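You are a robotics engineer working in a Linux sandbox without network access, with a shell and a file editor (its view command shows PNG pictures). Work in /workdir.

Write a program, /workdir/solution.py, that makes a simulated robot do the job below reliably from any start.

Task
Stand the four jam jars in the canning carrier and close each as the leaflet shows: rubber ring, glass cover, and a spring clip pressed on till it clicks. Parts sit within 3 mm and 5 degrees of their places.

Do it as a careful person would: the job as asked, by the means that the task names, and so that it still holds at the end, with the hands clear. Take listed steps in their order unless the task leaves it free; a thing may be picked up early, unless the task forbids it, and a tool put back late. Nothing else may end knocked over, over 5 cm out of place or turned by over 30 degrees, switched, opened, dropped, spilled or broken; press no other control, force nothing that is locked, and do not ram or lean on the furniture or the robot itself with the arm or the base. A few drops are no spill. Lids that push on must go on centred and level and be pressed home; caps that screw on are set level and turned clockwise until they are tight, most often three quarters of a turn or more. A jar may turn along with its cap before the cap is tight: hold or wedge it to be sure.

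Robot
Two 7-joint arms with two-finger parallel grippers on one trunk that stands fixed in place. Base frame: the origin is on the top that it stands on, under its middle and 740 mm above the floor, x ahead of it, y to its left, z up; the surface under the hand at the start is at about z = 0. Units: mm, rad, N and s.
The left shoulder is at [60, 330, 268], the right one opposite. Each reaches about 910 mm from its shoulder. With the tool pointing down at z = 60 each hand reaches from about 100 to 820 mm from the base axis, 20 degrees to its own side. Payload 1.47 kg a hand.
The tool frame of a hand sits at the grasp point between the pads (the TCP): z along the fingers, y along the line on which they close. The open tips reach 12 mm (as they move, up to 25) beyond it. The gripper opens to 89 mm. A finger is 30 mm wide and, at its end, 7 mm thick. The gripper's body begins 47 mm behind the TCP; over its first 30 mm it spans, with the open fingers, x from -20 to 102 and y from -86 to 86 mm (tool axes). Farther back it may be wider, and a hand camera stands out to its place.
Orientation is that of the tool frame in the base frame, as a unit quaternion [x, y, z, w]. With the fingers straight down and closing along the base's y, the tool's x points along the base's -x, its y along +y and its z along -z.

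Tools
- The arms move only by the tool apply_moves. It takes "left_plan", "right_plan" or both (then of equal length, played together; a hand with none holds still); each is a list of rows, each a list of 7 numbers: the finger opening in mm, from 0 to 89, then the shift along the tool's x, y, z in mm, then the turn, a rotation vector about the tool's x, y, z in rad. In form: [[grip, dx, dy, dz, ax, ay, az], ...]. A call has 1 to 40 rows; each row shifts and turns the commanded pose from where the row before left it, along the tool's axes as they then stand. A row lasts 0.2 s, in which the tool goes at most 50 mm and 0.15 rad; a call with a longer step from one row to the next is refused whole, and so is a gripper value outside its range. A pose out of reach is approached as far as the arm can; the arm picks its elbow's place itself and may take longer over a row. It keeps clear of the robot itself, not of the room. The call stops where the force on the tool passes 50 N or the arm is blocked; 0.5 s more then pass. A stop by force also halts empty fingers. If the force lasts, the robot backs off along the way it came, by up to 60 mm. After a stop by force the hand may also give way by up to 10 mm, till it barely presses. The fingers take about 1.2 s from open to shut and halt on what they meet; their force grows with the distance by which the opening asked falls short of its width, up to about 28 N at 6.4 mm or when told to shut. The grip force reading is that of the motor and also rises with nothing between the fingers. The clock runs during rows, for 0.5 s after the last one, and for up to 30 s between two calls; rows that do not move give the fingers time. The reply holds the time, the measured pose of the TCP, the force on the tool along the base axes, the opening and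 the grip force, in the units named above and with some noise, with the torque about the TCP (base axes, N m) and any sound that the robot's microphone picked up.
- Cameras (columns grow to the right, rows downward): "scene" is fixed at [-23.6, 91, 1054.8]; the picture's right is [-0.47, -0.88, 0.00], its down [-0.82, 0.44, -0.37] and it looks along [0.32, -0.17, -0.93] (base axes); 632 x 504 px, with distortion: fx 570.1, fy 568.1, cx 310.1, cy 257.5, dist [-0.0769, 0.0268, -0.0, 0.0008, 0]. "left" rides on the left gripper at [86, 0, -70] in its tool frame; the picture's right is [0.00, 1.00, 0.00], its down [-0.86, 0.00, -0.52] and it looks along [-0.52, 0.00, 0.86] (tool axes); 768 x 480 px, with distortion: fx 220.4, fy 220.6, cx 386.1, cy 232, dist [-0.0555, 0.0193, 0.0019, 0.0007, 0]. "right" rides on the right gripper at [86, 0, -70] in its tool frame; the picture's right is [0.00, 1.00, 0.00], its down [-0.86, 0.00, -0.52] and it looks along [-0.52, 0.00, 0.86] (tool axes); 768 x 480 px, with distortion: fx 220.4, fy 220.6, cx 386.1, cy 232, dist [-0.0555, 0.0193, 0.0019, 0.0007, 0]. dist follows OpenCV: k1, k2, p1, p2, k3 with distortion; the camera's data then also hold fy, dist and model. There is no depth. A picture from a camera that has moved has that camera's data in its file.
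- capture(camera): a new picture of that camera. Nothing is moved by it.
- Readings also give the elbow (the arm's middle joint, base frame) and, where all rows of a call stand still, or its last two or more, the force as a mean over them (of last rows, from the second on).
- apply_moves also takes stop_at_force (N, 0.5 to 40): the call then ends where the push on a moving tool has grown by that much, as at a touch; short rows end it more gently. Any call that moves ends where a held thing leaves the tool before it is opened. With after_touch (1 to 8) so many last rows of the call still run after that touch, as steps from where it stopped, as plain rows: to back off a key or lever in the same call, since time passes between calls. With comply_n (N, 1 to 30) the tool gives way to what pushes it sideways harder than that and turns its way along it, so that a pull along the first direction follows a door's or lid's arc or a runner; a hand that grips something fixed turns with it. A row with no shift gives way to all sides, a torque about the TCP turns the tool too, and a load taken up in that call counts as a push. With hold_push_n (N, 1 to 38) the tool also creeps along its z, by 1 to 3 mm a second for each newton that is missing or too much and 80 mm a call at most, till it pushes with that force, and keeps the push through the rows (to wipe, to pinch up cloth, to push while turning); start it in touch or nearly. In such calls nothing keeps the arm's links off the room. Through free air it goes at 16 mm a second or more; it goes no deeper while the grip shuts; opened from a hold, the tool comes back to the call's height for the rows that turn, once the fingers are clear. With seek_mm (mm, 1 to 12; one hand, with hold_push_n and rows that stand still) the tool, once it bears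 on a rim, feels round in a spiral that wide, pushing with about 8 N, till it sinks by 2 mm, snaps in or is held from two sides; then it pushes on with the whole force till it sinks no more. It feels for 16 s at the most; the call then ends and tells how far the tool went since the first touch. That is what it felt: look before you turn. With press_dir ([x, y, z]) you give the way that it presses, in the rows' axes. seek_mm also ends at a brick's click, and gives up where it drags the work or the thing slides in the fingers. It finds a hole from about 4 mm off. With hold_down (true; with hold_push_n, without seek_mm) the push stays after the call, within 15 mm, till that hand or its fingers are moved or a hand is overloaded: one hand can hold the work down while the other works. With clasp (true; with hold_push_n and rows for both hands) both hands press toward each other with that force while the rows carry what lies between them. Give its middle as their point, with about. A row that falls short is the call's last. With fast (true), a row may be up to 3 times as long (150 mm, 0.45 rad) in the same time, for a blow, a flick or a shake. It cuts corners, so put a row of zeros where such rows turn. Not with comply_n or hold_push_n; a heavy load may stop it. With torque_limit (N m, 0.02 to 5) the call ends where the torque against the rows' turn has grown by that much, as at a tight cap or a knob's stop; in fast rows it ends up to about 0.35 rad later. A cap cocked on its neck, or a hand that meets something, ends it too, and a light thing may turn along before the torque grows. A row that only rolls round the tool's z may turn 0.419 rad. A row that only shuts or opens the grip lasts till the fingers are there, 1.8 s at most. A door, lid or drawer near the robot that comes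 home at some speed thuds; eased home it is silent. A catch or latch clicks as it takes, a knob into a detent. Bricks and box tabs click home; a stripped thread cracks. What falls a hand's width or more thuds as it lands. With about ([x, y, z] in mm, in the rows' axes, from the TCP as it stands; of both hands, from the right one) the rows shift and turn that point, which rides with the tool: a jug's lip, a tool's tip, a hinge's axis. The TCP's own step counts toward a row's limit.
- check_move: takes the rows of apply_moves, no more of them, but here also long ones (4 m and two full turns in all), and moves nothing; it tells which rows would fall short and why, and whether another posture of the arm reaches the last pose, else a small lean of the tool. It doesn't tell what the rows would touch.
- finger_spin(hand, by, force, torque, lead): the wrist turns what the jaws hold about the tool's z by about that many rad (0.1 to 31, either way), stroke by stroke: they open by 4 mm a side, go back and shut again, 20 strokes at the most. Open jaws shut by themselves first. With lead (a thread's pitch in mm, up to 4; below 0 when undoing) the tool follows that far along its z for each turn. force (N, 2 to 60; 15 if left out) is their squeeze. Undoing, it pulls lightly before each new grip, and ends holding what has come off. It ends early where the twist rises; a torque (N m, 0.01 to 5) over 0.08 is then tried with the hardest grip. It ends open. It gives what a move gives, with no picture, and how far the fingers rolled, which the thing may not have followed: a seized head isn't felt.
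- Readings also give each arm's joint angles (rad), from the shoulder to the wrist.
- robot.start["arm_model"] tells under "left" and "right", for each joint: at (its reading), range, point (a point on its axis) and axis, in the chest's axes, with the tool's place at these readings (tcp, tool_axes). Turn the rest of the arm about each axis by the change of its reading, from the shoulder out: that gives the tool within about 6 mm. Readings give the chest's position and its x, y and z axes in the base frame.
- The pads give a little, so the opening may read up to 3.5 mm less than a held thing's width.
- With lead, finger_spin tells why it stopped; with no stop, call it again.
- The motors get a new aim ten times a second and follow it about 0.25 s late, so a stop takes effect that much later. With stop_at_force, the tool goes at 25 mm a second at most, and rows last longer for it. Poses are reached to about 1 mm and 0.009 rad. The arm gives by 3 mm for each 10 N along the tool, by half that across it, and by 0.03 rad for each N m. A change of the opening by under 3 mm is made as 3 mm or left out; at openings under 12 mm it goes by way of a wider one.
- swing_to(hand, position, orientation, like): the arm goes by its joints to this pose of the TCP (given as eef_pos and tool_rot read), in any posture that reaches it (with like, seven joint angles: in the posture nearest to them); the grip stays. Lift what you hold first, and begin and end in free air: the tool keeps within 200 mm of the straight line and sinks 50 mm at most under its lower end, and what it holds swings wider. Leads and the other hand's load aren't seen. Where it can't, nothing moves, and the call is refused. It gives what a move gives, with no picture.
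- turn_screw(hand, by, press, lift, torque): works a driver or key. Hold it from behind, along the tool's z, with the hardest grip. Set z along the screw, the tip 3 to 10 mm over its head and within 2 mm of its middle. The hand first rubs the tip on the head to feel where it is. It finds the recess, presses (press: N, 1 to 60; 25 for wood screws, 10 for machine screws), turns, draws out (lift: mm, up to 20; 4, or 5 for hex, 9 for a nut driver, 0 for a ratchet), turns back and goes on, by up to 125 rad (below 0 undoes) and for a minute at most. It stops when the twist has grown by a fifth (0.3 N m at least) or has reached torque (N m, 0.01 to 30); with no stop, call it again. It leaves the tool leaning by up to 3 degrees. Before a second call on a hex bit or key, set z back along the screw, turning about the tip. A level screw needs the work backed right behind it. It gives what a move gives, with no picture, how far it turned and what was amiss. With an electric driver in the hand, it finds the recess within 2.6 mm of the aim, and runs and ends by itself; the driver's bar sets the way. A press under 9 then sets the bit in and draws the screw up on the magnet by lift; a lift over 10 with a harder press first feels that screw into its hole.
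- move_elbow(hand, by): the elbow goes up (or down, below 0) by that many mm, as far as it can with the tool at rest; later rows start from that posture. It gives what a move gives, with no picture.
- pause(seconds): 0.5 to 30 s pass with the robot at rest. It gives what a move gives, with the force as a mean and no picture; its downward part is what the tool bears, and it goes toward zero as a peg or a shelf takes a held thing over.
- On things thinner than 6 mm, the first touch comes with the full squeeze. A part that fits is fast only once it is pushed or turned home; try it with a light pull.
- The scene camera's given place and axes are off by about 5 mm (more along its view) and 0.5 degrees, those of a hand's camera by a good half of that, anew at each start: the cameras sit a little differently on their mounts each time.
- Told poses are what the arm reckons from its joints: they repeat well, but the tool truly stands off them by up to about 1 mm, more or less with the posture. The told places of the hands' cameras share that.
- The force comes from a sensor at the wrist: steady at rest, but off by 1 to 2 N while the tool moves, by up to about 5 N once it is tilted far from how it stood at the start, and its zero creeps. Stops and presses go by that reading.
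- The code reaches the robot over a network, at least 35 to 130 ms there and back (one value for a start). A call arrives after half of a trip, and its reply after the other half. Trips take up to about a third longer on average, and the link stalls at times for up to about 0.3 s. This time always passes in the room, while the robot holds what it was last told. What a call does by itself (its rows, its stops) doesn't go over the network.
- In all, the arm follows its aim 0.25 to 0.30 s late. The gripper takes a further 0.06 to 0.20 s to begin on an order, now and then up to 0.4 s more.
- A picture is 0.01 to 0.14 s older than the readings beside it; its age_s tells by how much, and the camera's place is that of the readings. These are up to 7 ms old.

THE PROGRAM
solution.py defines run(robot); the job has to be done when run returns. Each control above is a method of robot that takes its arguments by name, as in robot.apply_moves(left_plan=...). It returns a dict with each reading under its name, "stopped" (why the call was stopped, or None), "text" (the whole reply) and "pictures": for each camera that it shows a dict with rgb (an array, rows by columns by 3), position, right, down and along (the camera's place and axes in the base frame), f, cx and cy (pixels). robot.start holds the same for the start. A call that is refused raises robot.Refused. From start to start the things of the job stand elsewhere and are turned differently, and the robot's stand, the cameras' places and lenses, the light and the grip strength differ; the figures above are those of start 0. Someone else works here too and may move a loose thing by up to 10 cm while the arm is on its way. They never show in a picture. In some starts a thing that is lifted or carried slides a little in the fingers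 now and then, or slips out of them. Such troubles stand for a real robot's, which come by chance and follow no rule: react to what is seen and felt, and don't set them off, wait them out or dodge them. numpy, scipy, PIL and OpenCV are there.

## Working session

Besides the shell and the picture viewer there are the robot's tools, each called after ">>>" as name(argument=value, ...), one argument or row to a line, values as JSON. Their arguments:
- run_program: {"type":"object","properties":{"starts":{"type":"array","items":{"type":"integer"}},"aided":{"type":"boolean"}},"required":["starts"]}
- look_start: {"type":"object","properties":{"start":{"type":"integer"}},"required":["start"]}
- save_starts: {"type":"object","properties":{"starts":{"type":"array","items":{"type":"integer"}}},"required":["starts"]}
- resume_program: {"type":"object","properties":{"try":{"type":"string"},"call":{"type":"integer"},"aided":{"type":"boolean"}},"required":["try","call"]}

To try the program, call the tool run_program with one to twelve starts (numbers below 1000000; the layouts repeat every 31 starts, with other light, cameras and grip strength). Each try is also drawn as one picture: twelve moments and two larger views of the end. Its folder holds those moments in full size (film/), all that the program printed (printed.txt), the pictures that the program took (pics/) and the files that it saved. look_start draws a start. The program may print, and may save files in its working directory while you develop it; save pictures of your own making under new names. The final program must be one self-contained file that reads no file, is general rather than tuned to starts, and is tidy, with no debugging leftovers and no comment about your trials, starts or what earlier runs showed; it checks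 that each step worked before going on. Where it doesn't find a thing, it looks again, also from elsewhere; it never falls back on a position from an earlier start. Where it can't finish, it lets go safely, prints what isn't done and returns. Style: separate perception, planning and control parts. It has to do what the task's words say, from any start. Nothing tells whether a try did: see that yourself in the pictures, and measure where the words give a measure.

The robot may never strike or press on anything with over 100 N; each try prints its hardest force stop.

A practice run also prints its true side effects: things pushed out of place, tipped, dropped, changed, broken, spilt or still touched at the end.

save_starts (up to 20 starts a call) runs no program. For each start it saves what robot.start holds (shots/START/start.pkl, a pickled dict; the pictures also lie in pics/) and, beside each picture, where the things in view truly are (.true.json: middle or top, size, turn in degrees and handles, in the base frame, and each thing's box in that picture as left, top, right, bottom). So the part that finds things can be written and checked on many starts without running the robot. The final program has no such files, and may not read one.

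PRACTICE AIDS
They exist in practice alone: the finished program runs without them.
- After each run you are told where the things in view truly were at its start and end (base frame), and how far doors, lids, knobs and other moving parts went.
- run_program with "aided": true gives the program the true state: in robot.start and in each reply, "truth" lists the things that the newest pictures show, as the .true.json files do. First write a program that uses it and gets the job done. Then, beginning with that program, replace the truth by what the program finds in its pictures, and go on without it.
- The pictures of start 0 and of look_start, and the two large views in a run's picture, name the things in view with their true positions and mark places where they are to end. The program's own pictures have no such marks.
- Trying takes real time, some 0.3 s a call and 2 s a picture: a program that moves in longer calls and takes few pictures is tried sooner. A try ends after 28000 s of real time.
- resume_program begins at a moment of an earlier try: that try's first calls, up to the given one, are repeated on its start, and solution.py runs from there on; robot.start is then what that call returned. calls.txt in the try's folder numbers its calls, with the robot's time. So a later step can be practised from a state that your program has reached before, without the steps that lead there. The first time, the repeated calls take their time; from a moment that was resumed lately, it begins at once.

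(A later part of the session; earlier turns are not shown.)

```bash
cd /workdir && cat src/d1_views.py src/d2_detect.py src/d3_outline.py
```

```text
# ======================================================================================
# Perception
# ======================================================================================

def told_pose(picture):
    axes = np.transpose([picture["right"], picture["down"], picture["along"]])
    return rigid(picture["position"], Rotation.from_matrix(axes))


def blur(image, sigma):
    return cv2.GaussianBlur(image, (0, 0), sigma)


def lookup(image, pixels):
    """An image's values at pixels given as an array of (column, row)."""
    flat = np.asarray(pixels, np.float32).reshape(-1, 2)
    padded = np.resize(flat, (len(flat) // 1024 + 1, 1024, 2))
    values = cv2.remap(image, padded, None, cv2.INTER_LINEAR, borderMode=cv2.BORDER_REPLICATE)
    return values.reshape(-1, *image.shape[2:])[:len(flat)].reshape(np.shape(pixels)[:-1] + image.shape[2:])


class HandCamera:
    """A hand's camera: its lens, where it is told to sit, and the correction found for that."""
    COARSE = 3

    def __init__(self, picture, tool):
        self.mount = inv(tool) @ told_pose(picture)
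        self.correction = np.eye(4)
        self.bench_colour = None
        self.focus = np.array([picture["f"], picture.get("fy", picture["f"])])
        self.middle = np.array([picture["cx"], picture["cy"]])
        self.distortion = np.array(picture.get("dist", np.zeros(5)), float)
        self.size = np.array(picture["rgb"].shape[1::-1])
        pixels = np.stack(np.meshgrid(*(np.arange(0.0, side, self.COARSE) for side in self.size)), -1)
        self.coarse_rays = self.rays(pixels.reshape(-1, 2)).reshape(*pixels.shape[:2], 3).astype(np.float32)

    def rays(self, pixels):
        flat = cv2.undistortPoints(((pixels - self.middle) / self.focus)[:, None], np.eye(3), self.distortion)[:, 0]
        rays = np.c_[flat, np.ones(len(flat))]
        return rays / np.linalg.norm(rays, axis=1, keepdims=True)

    def pixels(self, points):
        """Where points given in the camera's frame appear."""
        x, y = np.moveaxis(np.clip(points[..., :2] / np.maximum(points[..., 2:], 1), -3, 3), -1, 0)
        k1, k2, p1, p2, k3 = self.distortion
        r2 = x * x + y * y
        scale = 1 + r2 * (k1 + r2 * (k2 + r2 * k3))
        bent = np.stack([x * scale + 2 * p1 * x * y + p2 * (r2 + 2 * x * x),
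                         y * scale + 2 * p2 * x * y + p1 * (r2 + 2 * y * y)], -1)
        return bent * self.focus + self.middle


class View:
    """A picture, with the balls of the robot that stand in its way."""

    def __init__(self, picture, camera, in_the_way):
        self.camera, self.told = camera, told_pose(picture)
        self.log = np.log(picture["rgb"].astype(np.float32) + 6)
        self.brightness = self.log.mean(2)
        self.free_depth = self._depth_of(in_the_way)

    def _depth_of(self, balls):
        centres = carry(inv(self.pose), balls[:, :3]).astype(np.float32)
        radii = (1.1 * balls[:, 3] + 1).astype(np.float32)
        depth = np.full(self.camera.coarse_rays.shape[:2], 1e4, np.float32)
        for centre, radius in zip(centres, radii):
            if centre @ centre > 45 ** 2:
                along = self.camera.coarse_rays @ centre
                np.minimum(depth, along, out=depth, where=(along > 0) & (centre @ centre - along ** 2 < radius ** 2))
        return depth

    def past(self, balls):
        """The same view with these balls in its way as well."""
        view = copy.copy(self)
        view.free_depth = np.minimum(self.free_depth, self._depth_of(balls))
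        return view

    def covered_by(self, balls):
        """The pixels in which these balls would show."""
        return cv2.resize(self._depth_of(balls), tuple(self.camera.size), interpolation=cv2.INTER_NEAREST) < 1e4

    @property
    def pose(self):
        return self.told @ self.camera.correction

    @property
    def tool(self):
        return self.told @ inv(self.camera.mount)

    def project(self, points):
        pose = self.pose
        return self.camera.pixels((points - pose[:3, 3]) @ pose[:3, :3])

    def sees(self, points):
        pixels = self.project(points)
        inside = ((pixels > 3) & (pixels < self.camera.size - 4)).all(-1)
        return inside & (np.linalg.norm(points - self.pose[:3, 3], axis=-1)
                         < lookup(self.free_depth, pixels / self.camera.COARSE))


# ---- the carrier, whose pattern of holes also serves to calibrate the hands' cameras

HOLES = np.vstack([circle(94.5 * (0.16 * ring - 0.04 - 0.02 * (ring == 6)), 5.8, 6 * ring) for ring in range(1, 7)])


def dot_image(view):
    return blur(view.brightness, 3) - blur(view.brightness, 1.3)


def dots(view):
    """The middles of small dark spots."""
    image = dot_image(view)
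    rows, columns = np.nonzero(((image == cv2.dilate(image, np.ones((5, 5)))) & (image > 0.04))[1:-1, 1:-1])
    rows, columns = rows + 1, columns + 1
    peak = image[rows, columns]

    def offset(before, after):
        return 0.5 * (before - after) / (before + after - 2 * peak - 1e-9)

    return np.c_[columns + offset(image[rows, columns - 1], image[rows, columns + 1]),
                 rows + offset(image[rows - 1, columns], image[rows + 1, columns])]


def open_holes(view, carrier):
    """Those holes of the carrier that no pocket's wall hides."""
    holes, eye = carry(carrier, HOLES), carry(inv(carrier), view.pose[None, :3, 3])[0]
    rises = np.linspace(0, POCKET_RIM - 5, 8)[:, None, None] / (eye[2] - HOLES[:, 2:])
    sight = (HOLES + rises * (eye - HOLES))[..., None, :2]
    from_wall = np.abs(np.linalg.norm(sight - POCKETS, axis=-1) - POCKET_RADIUS)
    return HOLES[(from_wall > 5).all((0, 2)) & view.sees(holes)]


def search_carrier(view, guess, reach, turns):
    """The pose near the guess at which most holes fall on dark spots."""
    side = np.arange(-100.0 - reach, 101 + reach)
    points = np.stack(np.broadcast_arrays(side[None], side[:, None], HOLES[0, 2]), -1) + guess[:3, 3]
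    spots = np.zeros(view.brightness.shape, np.float32)
    spots[tuple(np.round(dots(view)).astype(int).T[::-1])] = 1
    evidence = np.minimum(lookup(blur(spots, 1.5), view.project(points)), 0.05)
    best, count = (-1, None), 2 * reach + 1
    for turn in heading(guess) + np.asarray(turns):
        corners = np.round(carry(spin(turn), HOLES)[:, :2]).astype(int) + 100
        votes = sum(evidence[y:y + count, x:x + count] for x, y in corners)
        y, x = np.unravel_index(votes.argmax(), votes.shape)
        if votes[y, x] > best[0]:
            best = votes[y, x], shift(x - reach, y - reach) @ shift(*guess[:3, 3]) @ spin(turn)
    return best[1]


def match_holes(view, carrier, gate):
    """Holes of the carrier, and the dark spots in the picture that they go with."""
    holes, spots = open_holes(view, carrier), dots(view)
    distances, nearest = cKDTree(spots).query(view.project(carry(carrier, holes)))
    return holes[distances < gate], spots[nearest[distances < gate]]


def calibrate(views, guess):
    """Corrects the place of the camera that took the views; gives the carrier's pose, or None."""
    found = [search_carrier(view, guess, 22, range(60)) for view in views]
    counts = [len(match_holes(view, pose, 2.2)[0]) for view, pose in zip(views, found)]
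    start = found[int(np.argmax(counts))]
    usable = [(view, pose @ spin(60 * round((heading(start) - heading(pose)) / 60)))
              for view, pose, count in zip(views, found, counts)
              if count > 18 and abs(wrap(heading(pose) - heading(start), 60)) < 4]
    if len(usable) < 2:
        return None
    views, matches = [view for view, _ in usable], [match_holes(view, pose, 2.2) for view, pose in usable]

    def apply(values):
        views[0].camera.correction = rigid(values[:3], Rotation.from_rotvec(values[3:6], degrees=True))
        return start @ shift(*values[6:8]) @ spin(values[8])

    def errors(values):
        carrier = apply(values)
        misses = [(view.project(carry(carrier, holes)) - spots).ravel() for view, (holes, spots) in zip(views, matches)]
        return np.concatenate(misses + [values[:6] * [0.1, 0.1, 0.1, 1, 1, 1]])

    def share_found(values):
        carrier = apply(values)
        return min(len(match_holes(view, carrier, 1.2)[0]) / (len(open_holes(view, carrier)) + 1) for view in views)

    values = np.zeros(9)
    for gate in (1.5, 1.0, 1.0):
        values = least_squares(errors, values, loss="soft_l1", f_scale=0.4).x
        # The holes repeat every 60 degrees, but the pockets that hide some of them do not.
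        values = max((values + np.r_[np.zeros(8), turn] for turn in (0, 60, -60)), key=share_found)
        matches = [match_holes(view, apply(values), gate) for view in views]
    return apply(values) if share_found(values) > 0.45 else None


# ---- finding things: many views are laid over each other on a plane at the thing's height

JAM = (0.15, -1, 0.7)


@dataclass
class Mark:
    """How a kind of thing stands out: its colour at spots on it exceeds that at spots around it."""
    height: float
    colour: tuple  # weights of red, green and blue
    sides: list  # for each side of the thing, the spots on it and those around it
    turns: tuple
    least: float
    sure: float = np.inf  # how well the thing's outline must fit from afar to leave no doubt


def round_mark(height, colour, on, around, least, sure=np.inf):
    def quarter(radii, number):
        return np.vstack([circle(radius, 0, 48)[12 * number:12 * number + 12, :2] for radius in radii])
    return Mark(height, colour, [(quarter(on, side), quarter(around, side)) for side in range(4)], (0,), least, sure)


def lying_jar_mark():
    on = np.array([(x, y) for x in range(-28, 29, 4) for y in (-12, 0, 12)], float)
    beside_it, past_it = along([(-28, 40), (28, 40)])[0], along([(52, -15), (52, 15)])[0]
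    sides = [(on, way * around) for around in (beside_it, past_it) for way in (1, -1)]
    return Mark(35, JAM, sides, tuple(range(0, 180, 10)), 0.17)


def lying_clip_mark():
    sides = []
    for corners in ([(-3, 29), (-26, 29)], [(-26, 29), (-26, 11), (-35, 8), (-36, 0)]):
        points, directions = along(corners)
        aside = 11 * directions[:, ::-1] * [1, -1]
        sides += [(points * [1, side], np.vstack([points - aside, points + aside]) * [1, side]) for side in (1, -1)]
    return Mark(7, (-1, 0, 0.3), sides, tuple(range(0, 360, 10)), 0.05, 0.07)


def standing_clip_mark(height):
    sides = []
    for low, high in ((-27, -14), (14, 27)):
        points, _ = along([(0, low), (0, high)])
        sides.append((np.vstack([points + (x, 0) for x in (-3, 0, 3)]),
                      np.vstack([points + (x, 0) for x in (-17, 17)])))
    return Mark(height, (-1, 0, 1), sides, tuple(range(0, 180, 10)), 0.15)


# Kind, the height at which it stands, and its mark.
CARRIER_MARK = round_mark(5, (-1, 0, 1), (70, 80, 90), (108, 115), 0.15)
RING_MARK = round_mark(2, (1, -1, 0), (23, 25), (12, 36), 0.15, 0.16)
MARKS = [
    (JAR, 0, round_mark(70, JAM, (5, 10, 14), (30, 35), 0.15, 0.2)),
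    (LYING_JAR, 0, lying_jar_mark()),
    (RING, RACK_TOP, RING_MARK),
    (RING, 0, RING_MARK),
    (COVER, 0, round_mark(9, (-1, 1, 0), (12, 18, 22), (33, 37), 0.13, 0.12)),
    (LYING_CLIP, 0, lying_clip_mark()),
    (CLIP, 0, standing_clip_mark(28)),
    (UPTURNED_CLIP, 0, standing_clip_mark(10)),
]


class Chart:
    """A grid over a part of the bench."""
    STEP = 2.5

    def __init__(self, views, low, high):
        self.views, self.low = views, np.array(low, float)
        self.grid = np.stack(np.meshgrid(*(np.arange(a, b, self.STEP) for a, b in zip(low, high)), indexing="ij"), -1)

    def layer(self, height):
        """The colours on a plane, as they differ from the bench's; nearer views count for more."""
        points = np.dstack([self.grid, np.full(self.grid.shape[:2], height)]).astype(np.float32)
        total, weights = np.zeros(points.shape, np.float32), np.zeros(points.shape[:2], np.float32)
        for view in self.views:
            seen = view.sees(points)
            weight = (400 / np.linalg.norm(points[seen] - view.pose[:3, 3], axis=1)) ** 4
            total[seen] += weight[:, None] * (lookup(view.log, view.project(points[seen])) - view.camera.bench_colour)
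            weights[seen] += weight
        nearest_seen = ndimage.distance_transform_edt(weights == 0, return_distances=False, return_indices=True)
        return (total / np.maximum(weights, 1e-9)[..., None])[tuple(nearest_seen)]

    def kernel(self, on, around, turn):
        half = int(np.linalg.norm(around, axis=1).max() / self.STEP) + 2
        kernel = np.zeros((2 * half + 1, 2 * half + 1), np.float32)
        for spots, sign in ((on, 1), (around, -1)):
            cells = np.round(spots @ spin(turn)[:2, :2].T / self.STEP).astype(int) + half
            np.add.at(kernel, tuple(cells.T), sign / len(spots))
        return kernel

    def find(self, mark, count, base=0):
        """The poses at which all sides of the mark stand out best, each with its contrast."""
        image = blur(self.layer(base + mark.height) @ np.float32(mark.colour), 0.6)
        scores = np.array([np.min([cv2.filter2D(image, -1, self.kernel(on, around, turn))
                                   for on, around in mark.sides], 0) for turn in mark.turns])
        best, found = np.pad(scores.max(0)[12:-12, 12:-12], 12), []
        while len(found) < count and best.max() > mark.least:
            cell = np.unravel_index(best.argmax(), best.shape)
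            turn = mark.turns[scores[:, cell[0], cell[1]].argmax()]
            found.append((shift(*self.grid[cell], base) @ spin(turn), best[cell]))
            best[np.linalg.norm(self.grid - self.grid[cell], axis=2) < 45] = 0
        return found


def learn_bench_colour(views):
    """Notes the colour that the bench has in each camera that took the views."""
    points = np.array([(x, y, 0) for x in range(150, 500, 10) for y in range(-350, 351, 10)], float)
    for camera in {view.camera for view in views}:
        camera.bench_colour = np.median(np.vstack([lookup(view.log, view.project(points[view.sees(points)]))
                                                   for view in views if view.camera is camera]), 0)


# ---- measuring a part from near by: its outline is moved until it lies on the picture's edges

ORANGE, LIGHT_ORANGE, GREEN, GREY = (1, -1, 0), (1.3, -0.9, 0), (-1, 1, 0), (-0.6, 0, 1)
BRIGHT, DARK, ANY_COLOUR = (0.3, 0.4, 0.3), (-0.3, -0.4, -0.3), (0, 0, 0)


def edge(points, normals, colour, drop=0.0, line=False, smooth=False):
    """Rows of an outline: point, outward normal, colour of the inside, drop, smoothness and inset.

    Where a wall faces the camera, its edge is seen at its foot, which lies lower by drop.
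    A line has the colour on itself instead of on one side. A smooth wall has an edge only where the view grazes it.
    """
    normals = np.broadcast_to(normals, np.shape(points))
    return np.c_[points, normals, np.tile([*colour, drop, smooth, not line], (len(points), 1))]


def round_edge(radius, z, colour, drop=0.0, sense=1):
    return edge(circle(radius, z), sense * circle(1, 0), colour, drop)


def straight_edges(corners, colour, spacing=1.5, up=(0, 0, 1), **more):
    """Edges along the corners, with the part on their left as seen from above."""
    points, directions = along(corners, spacing)
    return edge(points, np.cross(directions, up), colour, **more)


def ring_outline(inner_colour, inner_drop):
    outer = round_edge(27.3, 3, ORANGE, drop=3)
    tab = straight_edges([(-27.5, 4.75, 3), (-35.5, 4.75, 3), (-35.5, -4.75, 3), (-27.5, -4.75, 3)], ORANGE, drop=3)
    return np.vstack([outer[outer[:, 0] > -26.6], round_edge(21.2, 3, inner_colour, inner_drop, sense=-1), tab, tab])


def lying_jar_outline():
    """The dark jam, and the neck of the glass round it, which tells the mouth from the base."""
    def rim(radius, z, slope=0):
        normals = circle(np.cos(np.radians(slope)), np.sin(np.radians(slope)), 36)
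        return edge(circle(radius, z, 36), normals, DARK, smooth=True)

    walls = [rim(24.2, z) for z in range(8, 64, 7)] + [rim(20.5, z) for z in (71, 73.5)]
    corners = 2 * [(24.2, 3.8, -1)] + [(24.2, 64, 1), (18, 69.3, 1), (20.5, 74.5, 1)]
    ends = [rim(radius, z, way * slope) for radius, z, way in corners for slope in range(10, 91, 10)]
    outline = np.vstack(walls + ends)
    return np.c_[carry(JAR_LAID, outline[:, :3]), outline[:, 3:6] @ JAR_LAID[:3, :3].T, outline[:, 6:]]


def lying_clip_outline():
    corners = carry(CLIP_LAID @ shift(7), CLIP_PROFILE)
    return np.vstack([straight_edges(way, GREY, line=True) for way in (corners, corners[::-1])])


def clip_outline(pose):
    shoulder = [(7, 13, 27.3), (7, 29.5, 27.3), (-7, 29.5, 27.3), (-7, 13, 27.3)]
    foot = [(7, 30.5, 0), (-7, 30.5, 0)]
    leg, _ = along([(7, 29.2, 6), (7, 29.2, 26)])
    half = np.vstack([straight_edges(shoulder, ANY_COLOUR), straight_edges(foot, ANY_COLOUR),
                      straight_edges([(7, -8, 36.6), (7, 8, 36.6)], ANY_COLOUR),
                      edge(leg, (0, 1, 0), ANY_COLOUR), edge(leg * [-1, 1, 1], (0, 1, 0), ANY_COLOUR)])
    return np.vstack([edge(carry(side, half[:, :3]), half[:, 3:6] @ side[:3, :3].T, ANY_COLOUR)
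                      for side in (pose, pose @ spin(180))])


def carrier_outline():
    holes = [edge(hole + circle(2.2, 0, 4), circle(1, 0, 4), DARK) for hole in HOLES]
    rims = [edge(circle(POCKET_RADIUS, POCKET_RIM) + (x, y, 0), sense * circle(1, 0), BRIGHT, line=True)
            for x, y in POCKETS for sense in (1, -1)]
    return np.vstack(holes + rims + [round_edge(97.5, 5.8, GREY, drop=5.8)])


JAR_TOP = np.vstack([round_edge(18, 74.7, ANY_COLOUR, drop=4.7, sense=-1), round_edge(20.6, 74.3, ANY_COLOUR, drop=5.5),
                     round_edge(27, 68.2, ANY_COLOUR, drop=2)])
OUTLINES = {
    CARRIER: carrier_outline(),
    JAR: np.vstack([JAR_TOP, round_edge(27, 68.2, ANY_COLOUR, drop=65.5)]),
    LYING_JAR: lying_jar_outline(),
    RING: ring_outline(ORANGE, 3),
    COVER: np.vstack([round_edge(27.5, 11.1, GREEN), round_edge(27.5, 11.1, GREEN, drop=11)]),
    LYING_CLIP: lying_clip_outline(),
    CLIP: clip_outline(np.eye(4)),
    UPTURNED_CLIP: clip_outline(shift(z=0.6) @ CLIP_UPTURNED),
}
OUTLINES[UPTURNED_COVER] = OUTLINES[COVER]
# In the carrier, a pocket hides the foot of a jar, the jar's dark neck stands in the ring, and the ring shows through
# the cover.
SEATED_OUTLINES = {**OUTLINES, JAR: JAR_TOP, RING: ring_outline(LIGHT_ORANGE, -2.5),
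                   COVER: round_edge(26.5, 12.8, (-0.6, 1.2, -0.3))}


def nudges(steps):
    """Small poses from rows of three shifts and three turns."""
    poses = np.tile(np.eye(4), (len(steps), 1, 1))
    poses[:, :3, :3] = Rotation.from_rotvec(steps[:, 3:], degrees=True).as_matrix()
    poses[:, :3, 3] = steps[:, :3]
    return poses


def lattice(counts):
    return np.stack(np.meshgrid(*(np.arange(-count, count + 1) for count in counts)), -1).reshape(-1, len(counts))


class Gauge:
    """Tells how well an outline near a pose lies on the edges of a view, seen at a given width."""

    def __init__(self, view, outline, pose, width):
        eye = carry(inv(pose), view.pose[None, :3, 3])[0]
        rays = eye - outline[:, :3]
        facing = (rays * outline[:, 3:6]).sum(1) / np.linalg.norm(rays, axis=1)
        outline = np.c_[outline[:, :2], outline[:, 2] - outline[:, 9] * (facing > 0), outline[:, 3:]]
        outline = outline[outline[:, 10] * np.abs(facing) < 0.09]
        points, normals, inset = outline[:, :3], outline[:, 3:6], outline[:, 11:]
        inner, outer = points - width * inset * normals, points + width * (2 - inset) * normals
        seen = view.sees(carry(pose, inner)) & view.sees(carry(pose, outer))
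        self.view, self.share_seen, self.is_line = view, seen.mean(), inset[seen, 0] == 0
        self.inner, self.outer, self.colours = inner[seen], outer[seen], outline[seen, 6:9].astype(np.float32)
        self.image = blur(view.log, max(0.6, 0.5 * width * view.camera.focus[0] / np.linalg.norm(eye)))

    def contrasts(self, poses, colour_blind=False):
        inner, outer = (lookup(self.image, self.view.project(carry(poses, spots)))
                        for spots in (self.inner, self.outer))
        step = inner - outer
        coloured = self.colours.any(1) & (self.is_line | (not colour_blind))
        contrast = np.where(coloured, (step * self.colours).sum(-1), 0.6 * np.linalg.norm(step, axis=-1))
        return contrast / (np.abs(contrast) + 0.3)


def fit(views, outline, guess, leeway):
    """The pose near the guess that suits the views best, and how well it does, from 0 to 1.

    The leeway is given for the three shifts and the three turns, in the axes of the guess.
    """
    leeway = np.array(leeway, float)
    scale = np.repeat([1, np.degrees(1 / np.hypot(*outline[:, :2].T).mean())], 3)

    def judge_near(step, width, colour_blind=False):
        gauges = [Gauge(view, outline, guess @ nudges(step[None])[0], width) for view in views]
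        gauges = [gauge for gauge in gauges if gauge.share_seen > 0.15]

        def judge(steps):
            contrasts = [gauge.contrasts(guess @ nudges(steps), colour_blind) for gauge in gauges]
            strain = ((steps / np.maximum(leeway, 1e-6)) ** 2).sum(1)
            return (np.hstack(contrasts).mean(1) if gauges else 0) - 0.02 * strain
        return judge

    def climb(step, judge, strides):
        for stride in strides:
            for _ in range(8):
                steps = np.clip(step + lattice((leeway > 0).astype(int)) * stride * scale, -leeway, leeway)
                scores = judge(steps)
                if scores.max() <= scores[len(steps) // 2]:
                    break
                step = steps[scores.argmax()]
        return step, scores.max()

    def summit(step):
        step, _ = climb(step, judge_near(step, 1.6), [0.8])
        return climb(step, judge_near(step, 0.9), [0.5, 0.25])

    starts = [np.zeros(6)]
    if leeway[:3].max() > 3:
        steps = np.clip(lattice(np.ceil(leeway / scale / 2.5).astype(int)) * 2.5 * scale, -leeway, leeway)
        scores = judge_near(starts[0], 2.5)(steps)
        for _ in range(2):
            starts.append(steps[scores.argmax()])
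            scores[np.abs((steps - starts[-1]) / scale).max(1) < 3] = -1
    step, score = max(map(summit, starts), key=lambda found: found[1])
    # Colours tell which edge is meant; where exactly it lies is told better by its whole contrast.
    step, _ = climb(step, judge_near(step, 0.6, colour_blind=True), [0.1])
    return guess @ nudges(step[None])[0], float(score)
```

```bash
cd /workdir && cat src/d4_room.py src/d5_things.py src/d6_strays.py
```

```text
# ---- the room: what the arms have to keep away from besides the parts

class Fence:
    """Until the room has been seen, the arms keep to about the width that they take up at rest."""

    def __init__(self, resting_balls):
        y, radius = resting_balls[:, 1], resting_balls[:, 3]
        self.left, self.right = max(492, (y + radius).max() + 40), min(-492, (y - radius).min() - 40)

    def gaps(self, balls):
        return np.minimum(self.left - balls[..., 1], balls[..., 1] - self.right) - balls[..., 3]


class Backdrop:
    """The leaflet that leans at the back of the bench, and the wall behind it."""
    LEAN, HALF_WIDTH, TOP, WALL = np.radians(28.5), 210, 265, 262

    def __init__(self, foot):
        self.foot = foot  # the middle of the leaflet's lower edge, with x toward the wall

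    def gaps(self, balls):
        x, y, z = np.moveaxis(carry(inv(self.foot), balls[..., :3]), -1, 0)
        before = z * np.sin(self.LEAN) - x * np.cos(self.LEAN)
        leaflet = np.max([before, np.abs(y) - self.HALF_WIDTH, z - self.TOP], 0)
        return np.minimum(leaflet, self.WALL - x) - balls[..., 3]


def keypoints(view):
    """The camera's place, and the ray and the description of each striking spot in the view."""
    image = np.clip(128 + 150 * (view.brightness - blur(view.brightness, 12)), 0, 255).astype(np.uint8)
    open_view = cv2.resize((view.free_depth > 5000).astype(np.uint8), image.shape[::-1])
    spots, looks = cv2.SIFT_create(1200, contrastThreshold=0.03).detectAndCompute(image, open_view)
    rays = view.camera.rays(np.array([spot.pt for spot in spots])) @ view.pose[:3, :3].T
    return view.pose[:3, 3], rays, looks / np.linalg.norm(looks, axis=1, keepdims=True)


def stereo_points(views):
    """Points in space at which two views show the same spot."""
    points = []
    for (eye, rays, looks), (eye_2, rays_2, looks_2) in itertools.combinations(map(keypoints, views), 2):
        unlike = 1 - looks @ looks_2.T
        partner, least = unlike.argmin(1), np.sort(unlike, 1)[:, :2]
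        sure = (least[:, 0] < 0.8 * least[:, 1]) & (unlike.argmin(0)[partner] == np.arange(len(partner)))
        rays, rays_2, base = rays[sure], rays_2[partner[sure]], eye_2 - eye
        across = np.cross(rays, rays_2)
        sine = np.linalg.norm(across, axis=1) + 1e-6
        depth = (np.cross(base, rays_2) * across).sum(1) / sine ** 2
        meet = (sine > 0.14) & (depth > 100) & (depth < 1000) & (np.abs(across @ base) < 10 * sine)
        points.append((eye + depth[:, None] * rays)[meet])
    return np.vstack(points)


def find_backdrop(views):
    """Finds the leaflet as the leaning plane that holds the most points; None if there is none."""
    points = stereo_points(views)
    points = points[(points[:, 2] > 25) & (points[:, 2] < Backdrop.TOP)]
    best = np.zeros((0, 3)), 0
    for turn in range(-180, 180):
        local = carry(spin(-turn), points)
        local[:, 0] -= local[:, 2] * np.tan(Backdrop.LEAN)
        crowd = ndimage.gaussian_filter1d(np.histogram(local[:, 0], np.arange(0, 1200))[0].astype(float), 6)
        on_plane = local[np.abs(local[:, 0] - crowd.argmax()) < 8]
        if len(on_plane) > len(best[0]):
            best = on_plane, turn
    on_plane, turn = best
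    if len(on_plane) < 40:
        return None
    foot = spin(turn) @ shift(np.median(on_plane[:, 0]), np.percentile(on_plane[:, 1], [3, 97]).mean())
    upward, half = np.array([np.sin(Backdrop.LEAN), 0, np.cos(Backdrop.LEAN)]), np.array([0, Backdrop.HALF_WIDTH, 0])
    border = straight_edges([half + 200 * upward, half, -half, 200 * upward - half], ANY_COLOUR, 10,
                            np.cross(upward, (0, 1, 0)))
    return Backdrop(fit(views, border, foot, (24, 60, 0, 0, 0, 4))[0])


# ---- putting the two together: things, found and measured

BENCH = (-110, -920), (920, 920)  # the corners of what the arms can reach
LEAST_FIT = {CARRIER: 0.08, JAR: 0.27, LYING_JAR: 0.2, RING: 0.3, COVER: 0.16, UPTURNED_COVER: 0.16,
             CLIP: 0.25, LYING_CLIP: 0.11, UPTURNED_CLIP: 0.25}
CLEAR_FIT = {JAR: 0.3, LYING_JAR: 0.24, RING: 0.35, COVER: 0.18, UPTURNED_COVER: 0.18,
             CLIP: 0.31, LYING_CLIP: 0.14, UPTURNED_CLIP: 0.31}  # when seen from several sides
# What tells a part in its place from what lies under it: spots on it, a colour, a percentile and its least value.
SIGNS = {
    JAR: (np.vstack([circle(6, 70, 8), circle(13, 70, 16)]), (1, -2, 1), 75, 0.33),
    RING: (circle(24.3, 2, 24), ORANGE, 50, 0.3),
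    COVER: (np.vstack([circle(6, 12, 8), circle(13, 12, 16)]), GREEN, 75, 0.18),
    CLIP: (np.array([(x, y, 27.3 if abs(y) > 9 else 37) for x in (-3, 0, 3) for y in (-18, -15, -3, 0, 3, 15, 18)]),
           (1, -2, 1), 25, 0.03),
}


def outline_at(kind, pose):
    return (SEATED_OUTLINES if pose[2, 3] > kind.seat - 1 > 0 else OUTLINES)[kind]


def measure(views, kind, guess, reach=12, turn=20):
    """The pose of a part that stands near the guess, or None."""
    pose, score = fit(views, outline_at(kind, guess), guess, (reach, reach, 0, 0, 0, turn * (kind.turns != ANY_TURN)))
    return pose if score > LEAST_FIT[kind] else None


def refine(views, kind, pose, **leeway):
    """The pose of a part as measured anew; the old one if the views show too little."""
    measured = measure(views, kind, pose, **leeway)
    return pose if measured is None else measured


def fit_astray(views, kind, guess):
    """The pose and fit of a part that may also lie on something or lean, if that fits clearly better."""
    outline, turn = outline_at(kind, guess), 20 * (kind.turns != ANY_TURN)
    best, best_score = fit(views, outline, guess, (15, 15, 0, 0, 0, turn))
    raised, _ = fit(views, outline, shift(z=3) @ best, (10, 10, 14, 0, 0, turn / 2))
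    for tip in (0, 18):
        pose, score = fit(views, outline, raised, (3, 3, 3, tip, tip, turn / 4))
        if score > 1.15 * best_score and pose[2, 3] > -1.5:
            best, best_score = pose, score
    return best, best_score


def identify(views, part):
    """The kind and the pose of what lies about where a part was seen, whichever way up it is; or None."""
    guesses = [(part.kind, part.pose)]
    if part.stack is None:
        chart = Chart(views, part.middle - 70, part.middle + 70)
        guesses += [(kind, turned_aright(views, kind, pose)) for kind, base, mark in MARKS
                    if kind.name == part.kind.name for pose, _ in chart.find(mark, 1, base)]
    guesses += [(kind, pose @ spin(180)) for kind, pose in guesses if kind is LYING_JAR]
    fits = sorted(((kind, *fit_astray(views, kind, guess)) for kind, guess in guesses), key=lambda found: -found[2])
    return next(((kind, pose) for kind, pose, score in fits if score > CLEAR_FIT[kind]), None)


def nearest_views(views, pose, count=3):
    seeing = [view for view in views if view.sees(pose[None, :3, 3] + (0, 0, 10))[0]]
    return sorted(seeing, key=lambda view: np.linalg.norm(view.pose[:3, 3] - pose[:3, 3]))[:count]


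def turn_to_tab(views, pose):
    """The pose of a ring, spun so that its tab points to -x."""
    turns = np.arange(0, 360, 3)
    tab = np.array([(x, y, 2) for x in (-30, -32, -34) for y in (-3, 0, 3)], float)
    spots = carry(np.array([pose @ spin(turn) for turn in turns]), tab)
    redness = sum((lookup(view.log, view.project(spots)) @ np.float32(RING_MARK.colour)).mean(1) for view in views)
    return pose @ spin(turns[np.argmax(redness)])


def turned_aright(views, kind, pose):
    """The pose of a mark, turned as the part lies if the mark does not tell that well."""
    if kind is LYING_JAR:
        return fit(views, OUTLINES[kind], pose, (8, 8, 0, 0, 0, 45))[0]
    return turn_to_tab(views, pose) if kind is RING else pose


def measure_perched(views, ring):
    """The pose of a ring that has been measured as lying level on its jar, but may lean with one side on the neck."""
    outline = SEATED_OUTLINES[RING]
    guess, _ = max((fit(views, outline, ring @ spin(side) @ dipped(0, 0, 11) @ spin(-side), (5, 5, 0, 0, 0, 0))
                    for side in range(0, 360, 60)), key=lambda found: found[1])
    leaning, _ = fit(views, outline, turn_to_tab(views, guess), (3, 3, 3, 8, 8, 8))
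    return leaning if leaning[2, 2] < np.cos(np.radians(8)) else ring


def measure_tab(views, ring):
    """The pose of a ring under its cover, where little but its tab is left to go by."""
    return fit(views, SEATED_OUTLINES[RING], ring, (2, 2, 0, 0, 0, 12))[0]


def find_parts(chart, name, is_plausible, remoteness):
    """Yields what looks like loose parts of one name, the likeliest first, and whether each is beyond doubt."""
    found = [(contrast / mark.least, Thing(kind, pose), mark) for kind, base, mark in MARKS if kind.name == name
             for pose, contrast in chart.find(mark, 20, base)]
    doubtful = []
    for contrast, part, mark in sorted(found, key=lambda item: -item[0]):
        views = nearest_views(chart.views, part.pose)
        if views and is_plausible(part):
            guess = turn_to_tab(views, part.pose) if part.kind is RING else part.pose
            turn = 20 * (part.kind.turns != ANY_TURN)
            part.pose, score = fit(views, OUTLINES[part.kind], guess, (12, 12, 0, 0, 0, turn))
            if score > mark.sure and all(np.linalg.norm(part.middle - rival.middle) > 40 for _, rival in doubtful):
                yield part, True
            else:
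                doubtful.append((contrast * min(1.5, score / LEAST_FIT[part.kind]) / (400 + remoteness(part)), part))
    yield from ((part, False) for _, part in sorted(doubtful, key=lambda item: -item[0]) if is_plausible(part))


def find_in_place(views, place):
    """The pose of a part that is at a place in the carrier or near it, or None."""
    guess = turn_to_tab(views, place.pose) if place.kind is RING else place.pose
    pose = measure(views, place.kind, guess)
    if pose is None:
        return None
    spots, colour, percentile, least = SIGNS[place.kind]
    spots = carry(pose, spots)
    colours = [lookup(view.log, view.project(spots))[view.sees(spots)] - view.camera.bench_colour for view in views]
    return pose if np.percentile(np.vstack(colours + [np.zeros(3)]) @ colour, percentile) > least else None


def is_upturned(view, cover):
    """Whether a cover on the bench shows its recess, whose far wall looks browner than its rim and its floor."""
    x, y, _ = carry(inv(cover), view.pose[None, :3, 3])[0]
    facing = cover @ spin(np.degrees(np.arctan2(y, x)))

    def blueness(radius, z):
        return lookup(view.log, view.project(carry(facing, circle(radius, z)[28:45]))) @ np.float32([-1, 0, 1])

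    wall = np.min([blueness(21.3, z) for z in (9, 10, 11)], 0)
    return np.median(np.minimum(blueness(22.5, 12), blueness(12, 8)) - wall) > 0.055


def spot_carrier(views):
    """Where the carrier roughly stands, or None."""
    found = Chart(views, *BENCH).find(CARRIER_MARK, 1)
    return found[0][0] if found else None


def locate_carrier(views, guess):
    """The pose of the carrier within a finger's width of the guess, however it is turned, or None."""
    options = [fit(views, OUTLINES[CARRIER], holes @ spin(turn), (2, 2, 0, 0, 0, 2))
               for holes in (search_carrier(view, guess, 22, range(-30, 30)) for view in views)
               for turn in (0, 60, -60)]
    pose, score = max(options, key=lambda option: option[1], default=(None, 0))
    return pose if score > LEAST_FIT[CARRIER] else None


def measure_in_hand(view, kind, guess):
    """The pose of a held part, or None. Only a clearly better fit is taken as a sign that it slid or tipped."""
    closing = np.abs(view.tool[:3, 1] @ guess[:3, :3]) > 0.7
    best, best_score = fit([view], OUTLINES[kind], guess, (2, 2, 2, 0, 0, 0))
    for slide, tip in ((10, 0), (7, 15)):
        pose, score = fit([view], OUTLINES[kind], guess, np.r_[np.where(closing, 2, slide), tip * closing])
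        if score > 1.2 * best_score:
            best, best_score = pose, score
    return best if best_score > LEAST_FIT[kind] else None


# ---- finding a part that has fallen among other things and may lie any way round

WIRES = {
    RING: np.vstack([circle(27.3, 1.5, 30), circle(21.2, 1.5, 24)]),
    COVER: np.vstack([circle(27.5, 0.5, 30), circle(27.5, 11.5, 30)]),
    CLIP: np.vstack([along(CLIP_PROFILE, 4)[0] + (x, 0, 0) for x in (-7, 7)]
                    + [CLIP_PROFILE[[0, 3, 4, 5, 7, 8, 9, 12]] + (x, 0, 0) for x in (-3, 3)]),
}
HUES = {RING: (1.25, -0.62, -0.62), COVER: (-6, 12, -6)}  # scaled so that the part exceeds the bench by 1 or more


def edge_image(view, kind, known):
    """How much each pixel speaks for an edge of the part on its ray, or against it; known parts count for nothing."""
    if kind in HUES:
        likeness = np.clip(2 * blur((view.log - view.camera.bench_colour) @ np.float32(HUES[kind]), 0.7) - 0.5, 0, 1)
        likeness = blur(cv2.morphologyEx(likeness, cv2.MORPH_CLOSE, np.ones((3, 3))), 1.2)
        image = np.interp(likeness, (0, 0.5, 1), (-0.6, 1, 0.3)).astype(np.float32)
    else:
        without_holes = cv2.morphologyEx(blur(view.brightness, 0.7), cv2.MORPH_CLOSE,
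                                         cv2.getStructuringElement(cv2.MORPH_ELLIPSE, (7, 7)))
        slope = np.hypot(*np.gradient(without_holes))
        edges = blur(slope / (slope + 0.03), 1)
        image = 2 * (edges - blur(edges, 6))
    return np.where(view.covered_by(known), np.minimum(image, 0), image)


class EdgeCloud:
    """For the open space round a spot, how much the views agree that there is an edge."""
    STEP = 2.0

    def __init__(self, views, images, spot, gaps):
        self.low = np.r_[spot - 140, -10]
        self.grid = self.low + self.STEP * np.stack(np.indices((141, 141, 76), np.float32), -1)
        total, count = np.zeros((2, *self.grid.shape[:3]), np.float32)
        for view, image in zip(views, images):
            seen = view.sees(self.grid)
            total += seen * lookup(image, view.project(self.grid))
            count += seen
        room = np.array([gaps(balls_at(layer.reshape(-1, 3), 0)[:, None]) for layer in self.grid])
        room = np.minimum(room.reshape(count.shape), self.grid[..., 2] + 1)
        self.evidence = np.minimum(total / (count + 1), np.interp(room, (-6, -1, 1), (-1, 0, 1))).astype(np.float32)

    def search(self, wire):
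        """The pose in which the wire lies best on the edges, and how well it does."""
        dice = np.random.default_rng(0)

        def judge(poses, evidence):
            cells = np.moveaxis((carry(poses, wire) - self.low) / self.STEP, -1, 0)
            return ndimage.map_coordinates(evidence, cells, order=1, cval=-0.3).mean(-1)

        coarse = ndimage.gaussian_filter(ndimage.maximum_filter(self.evidence, 3), 0.8)
        anchors = self.grid.reshape(-1, 3)[dice.choice(np.argsort(self.evidence, None)[-6000:], 150000)]
        poses = np.tile(np.eye(4), (len(anchors), 1, 1))
        poses[:, :3, :3] = Rotation.from_quat(dice.normal(size=(len(anchors), 4))).as_matrix()
        poses[:, :3, 3] = anchors - (poses[:, :3, :3] @ dice.choice(wire, len(anchors))[..., None])[..., 0]
        for keep, stride, evidence in ((1500, 3, coarse), (300, 1.5, coarse),
                                       (100, 1, self.evidence), (10, 0.4, self.evidence)):
            poses = poses[np.argsort(judge(poses, evidence))[-keep:]]
            for _ in range(8):
                steps = stride * dice.normal(size=(keep * 12, 6)) * [1, 1, 1, 2, 2, 2]
                steps[::12] = 0
                tries = poses[:, None] @ nudges(steps).reshape(keep, 12, 4, 4)
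                scores = judge(tries, evidence)
                poses = tries[np.arange(keep), scores.argmax(1)]
        return poses[scores.max(1).argmax()], scores.max()


def find_stray(views, kind, world):
    """A part that lies in or by the carrier and is not among the known ones, or None."""
    known = np.vstack([NO_BALLS] + [placed_balls(part.pose, part.kind.bulk) for part in world.things()
                                    if part.kind.name == kind.name])
    cloud = EdgeCloud(views, [edge_image(view, kind, known) for view in views], world.carrier.middle, world.gaps)
    pose, score = cloud.search(WIRES[kind])
    return Thing(kind, pose) if score > 0.165 else None
```

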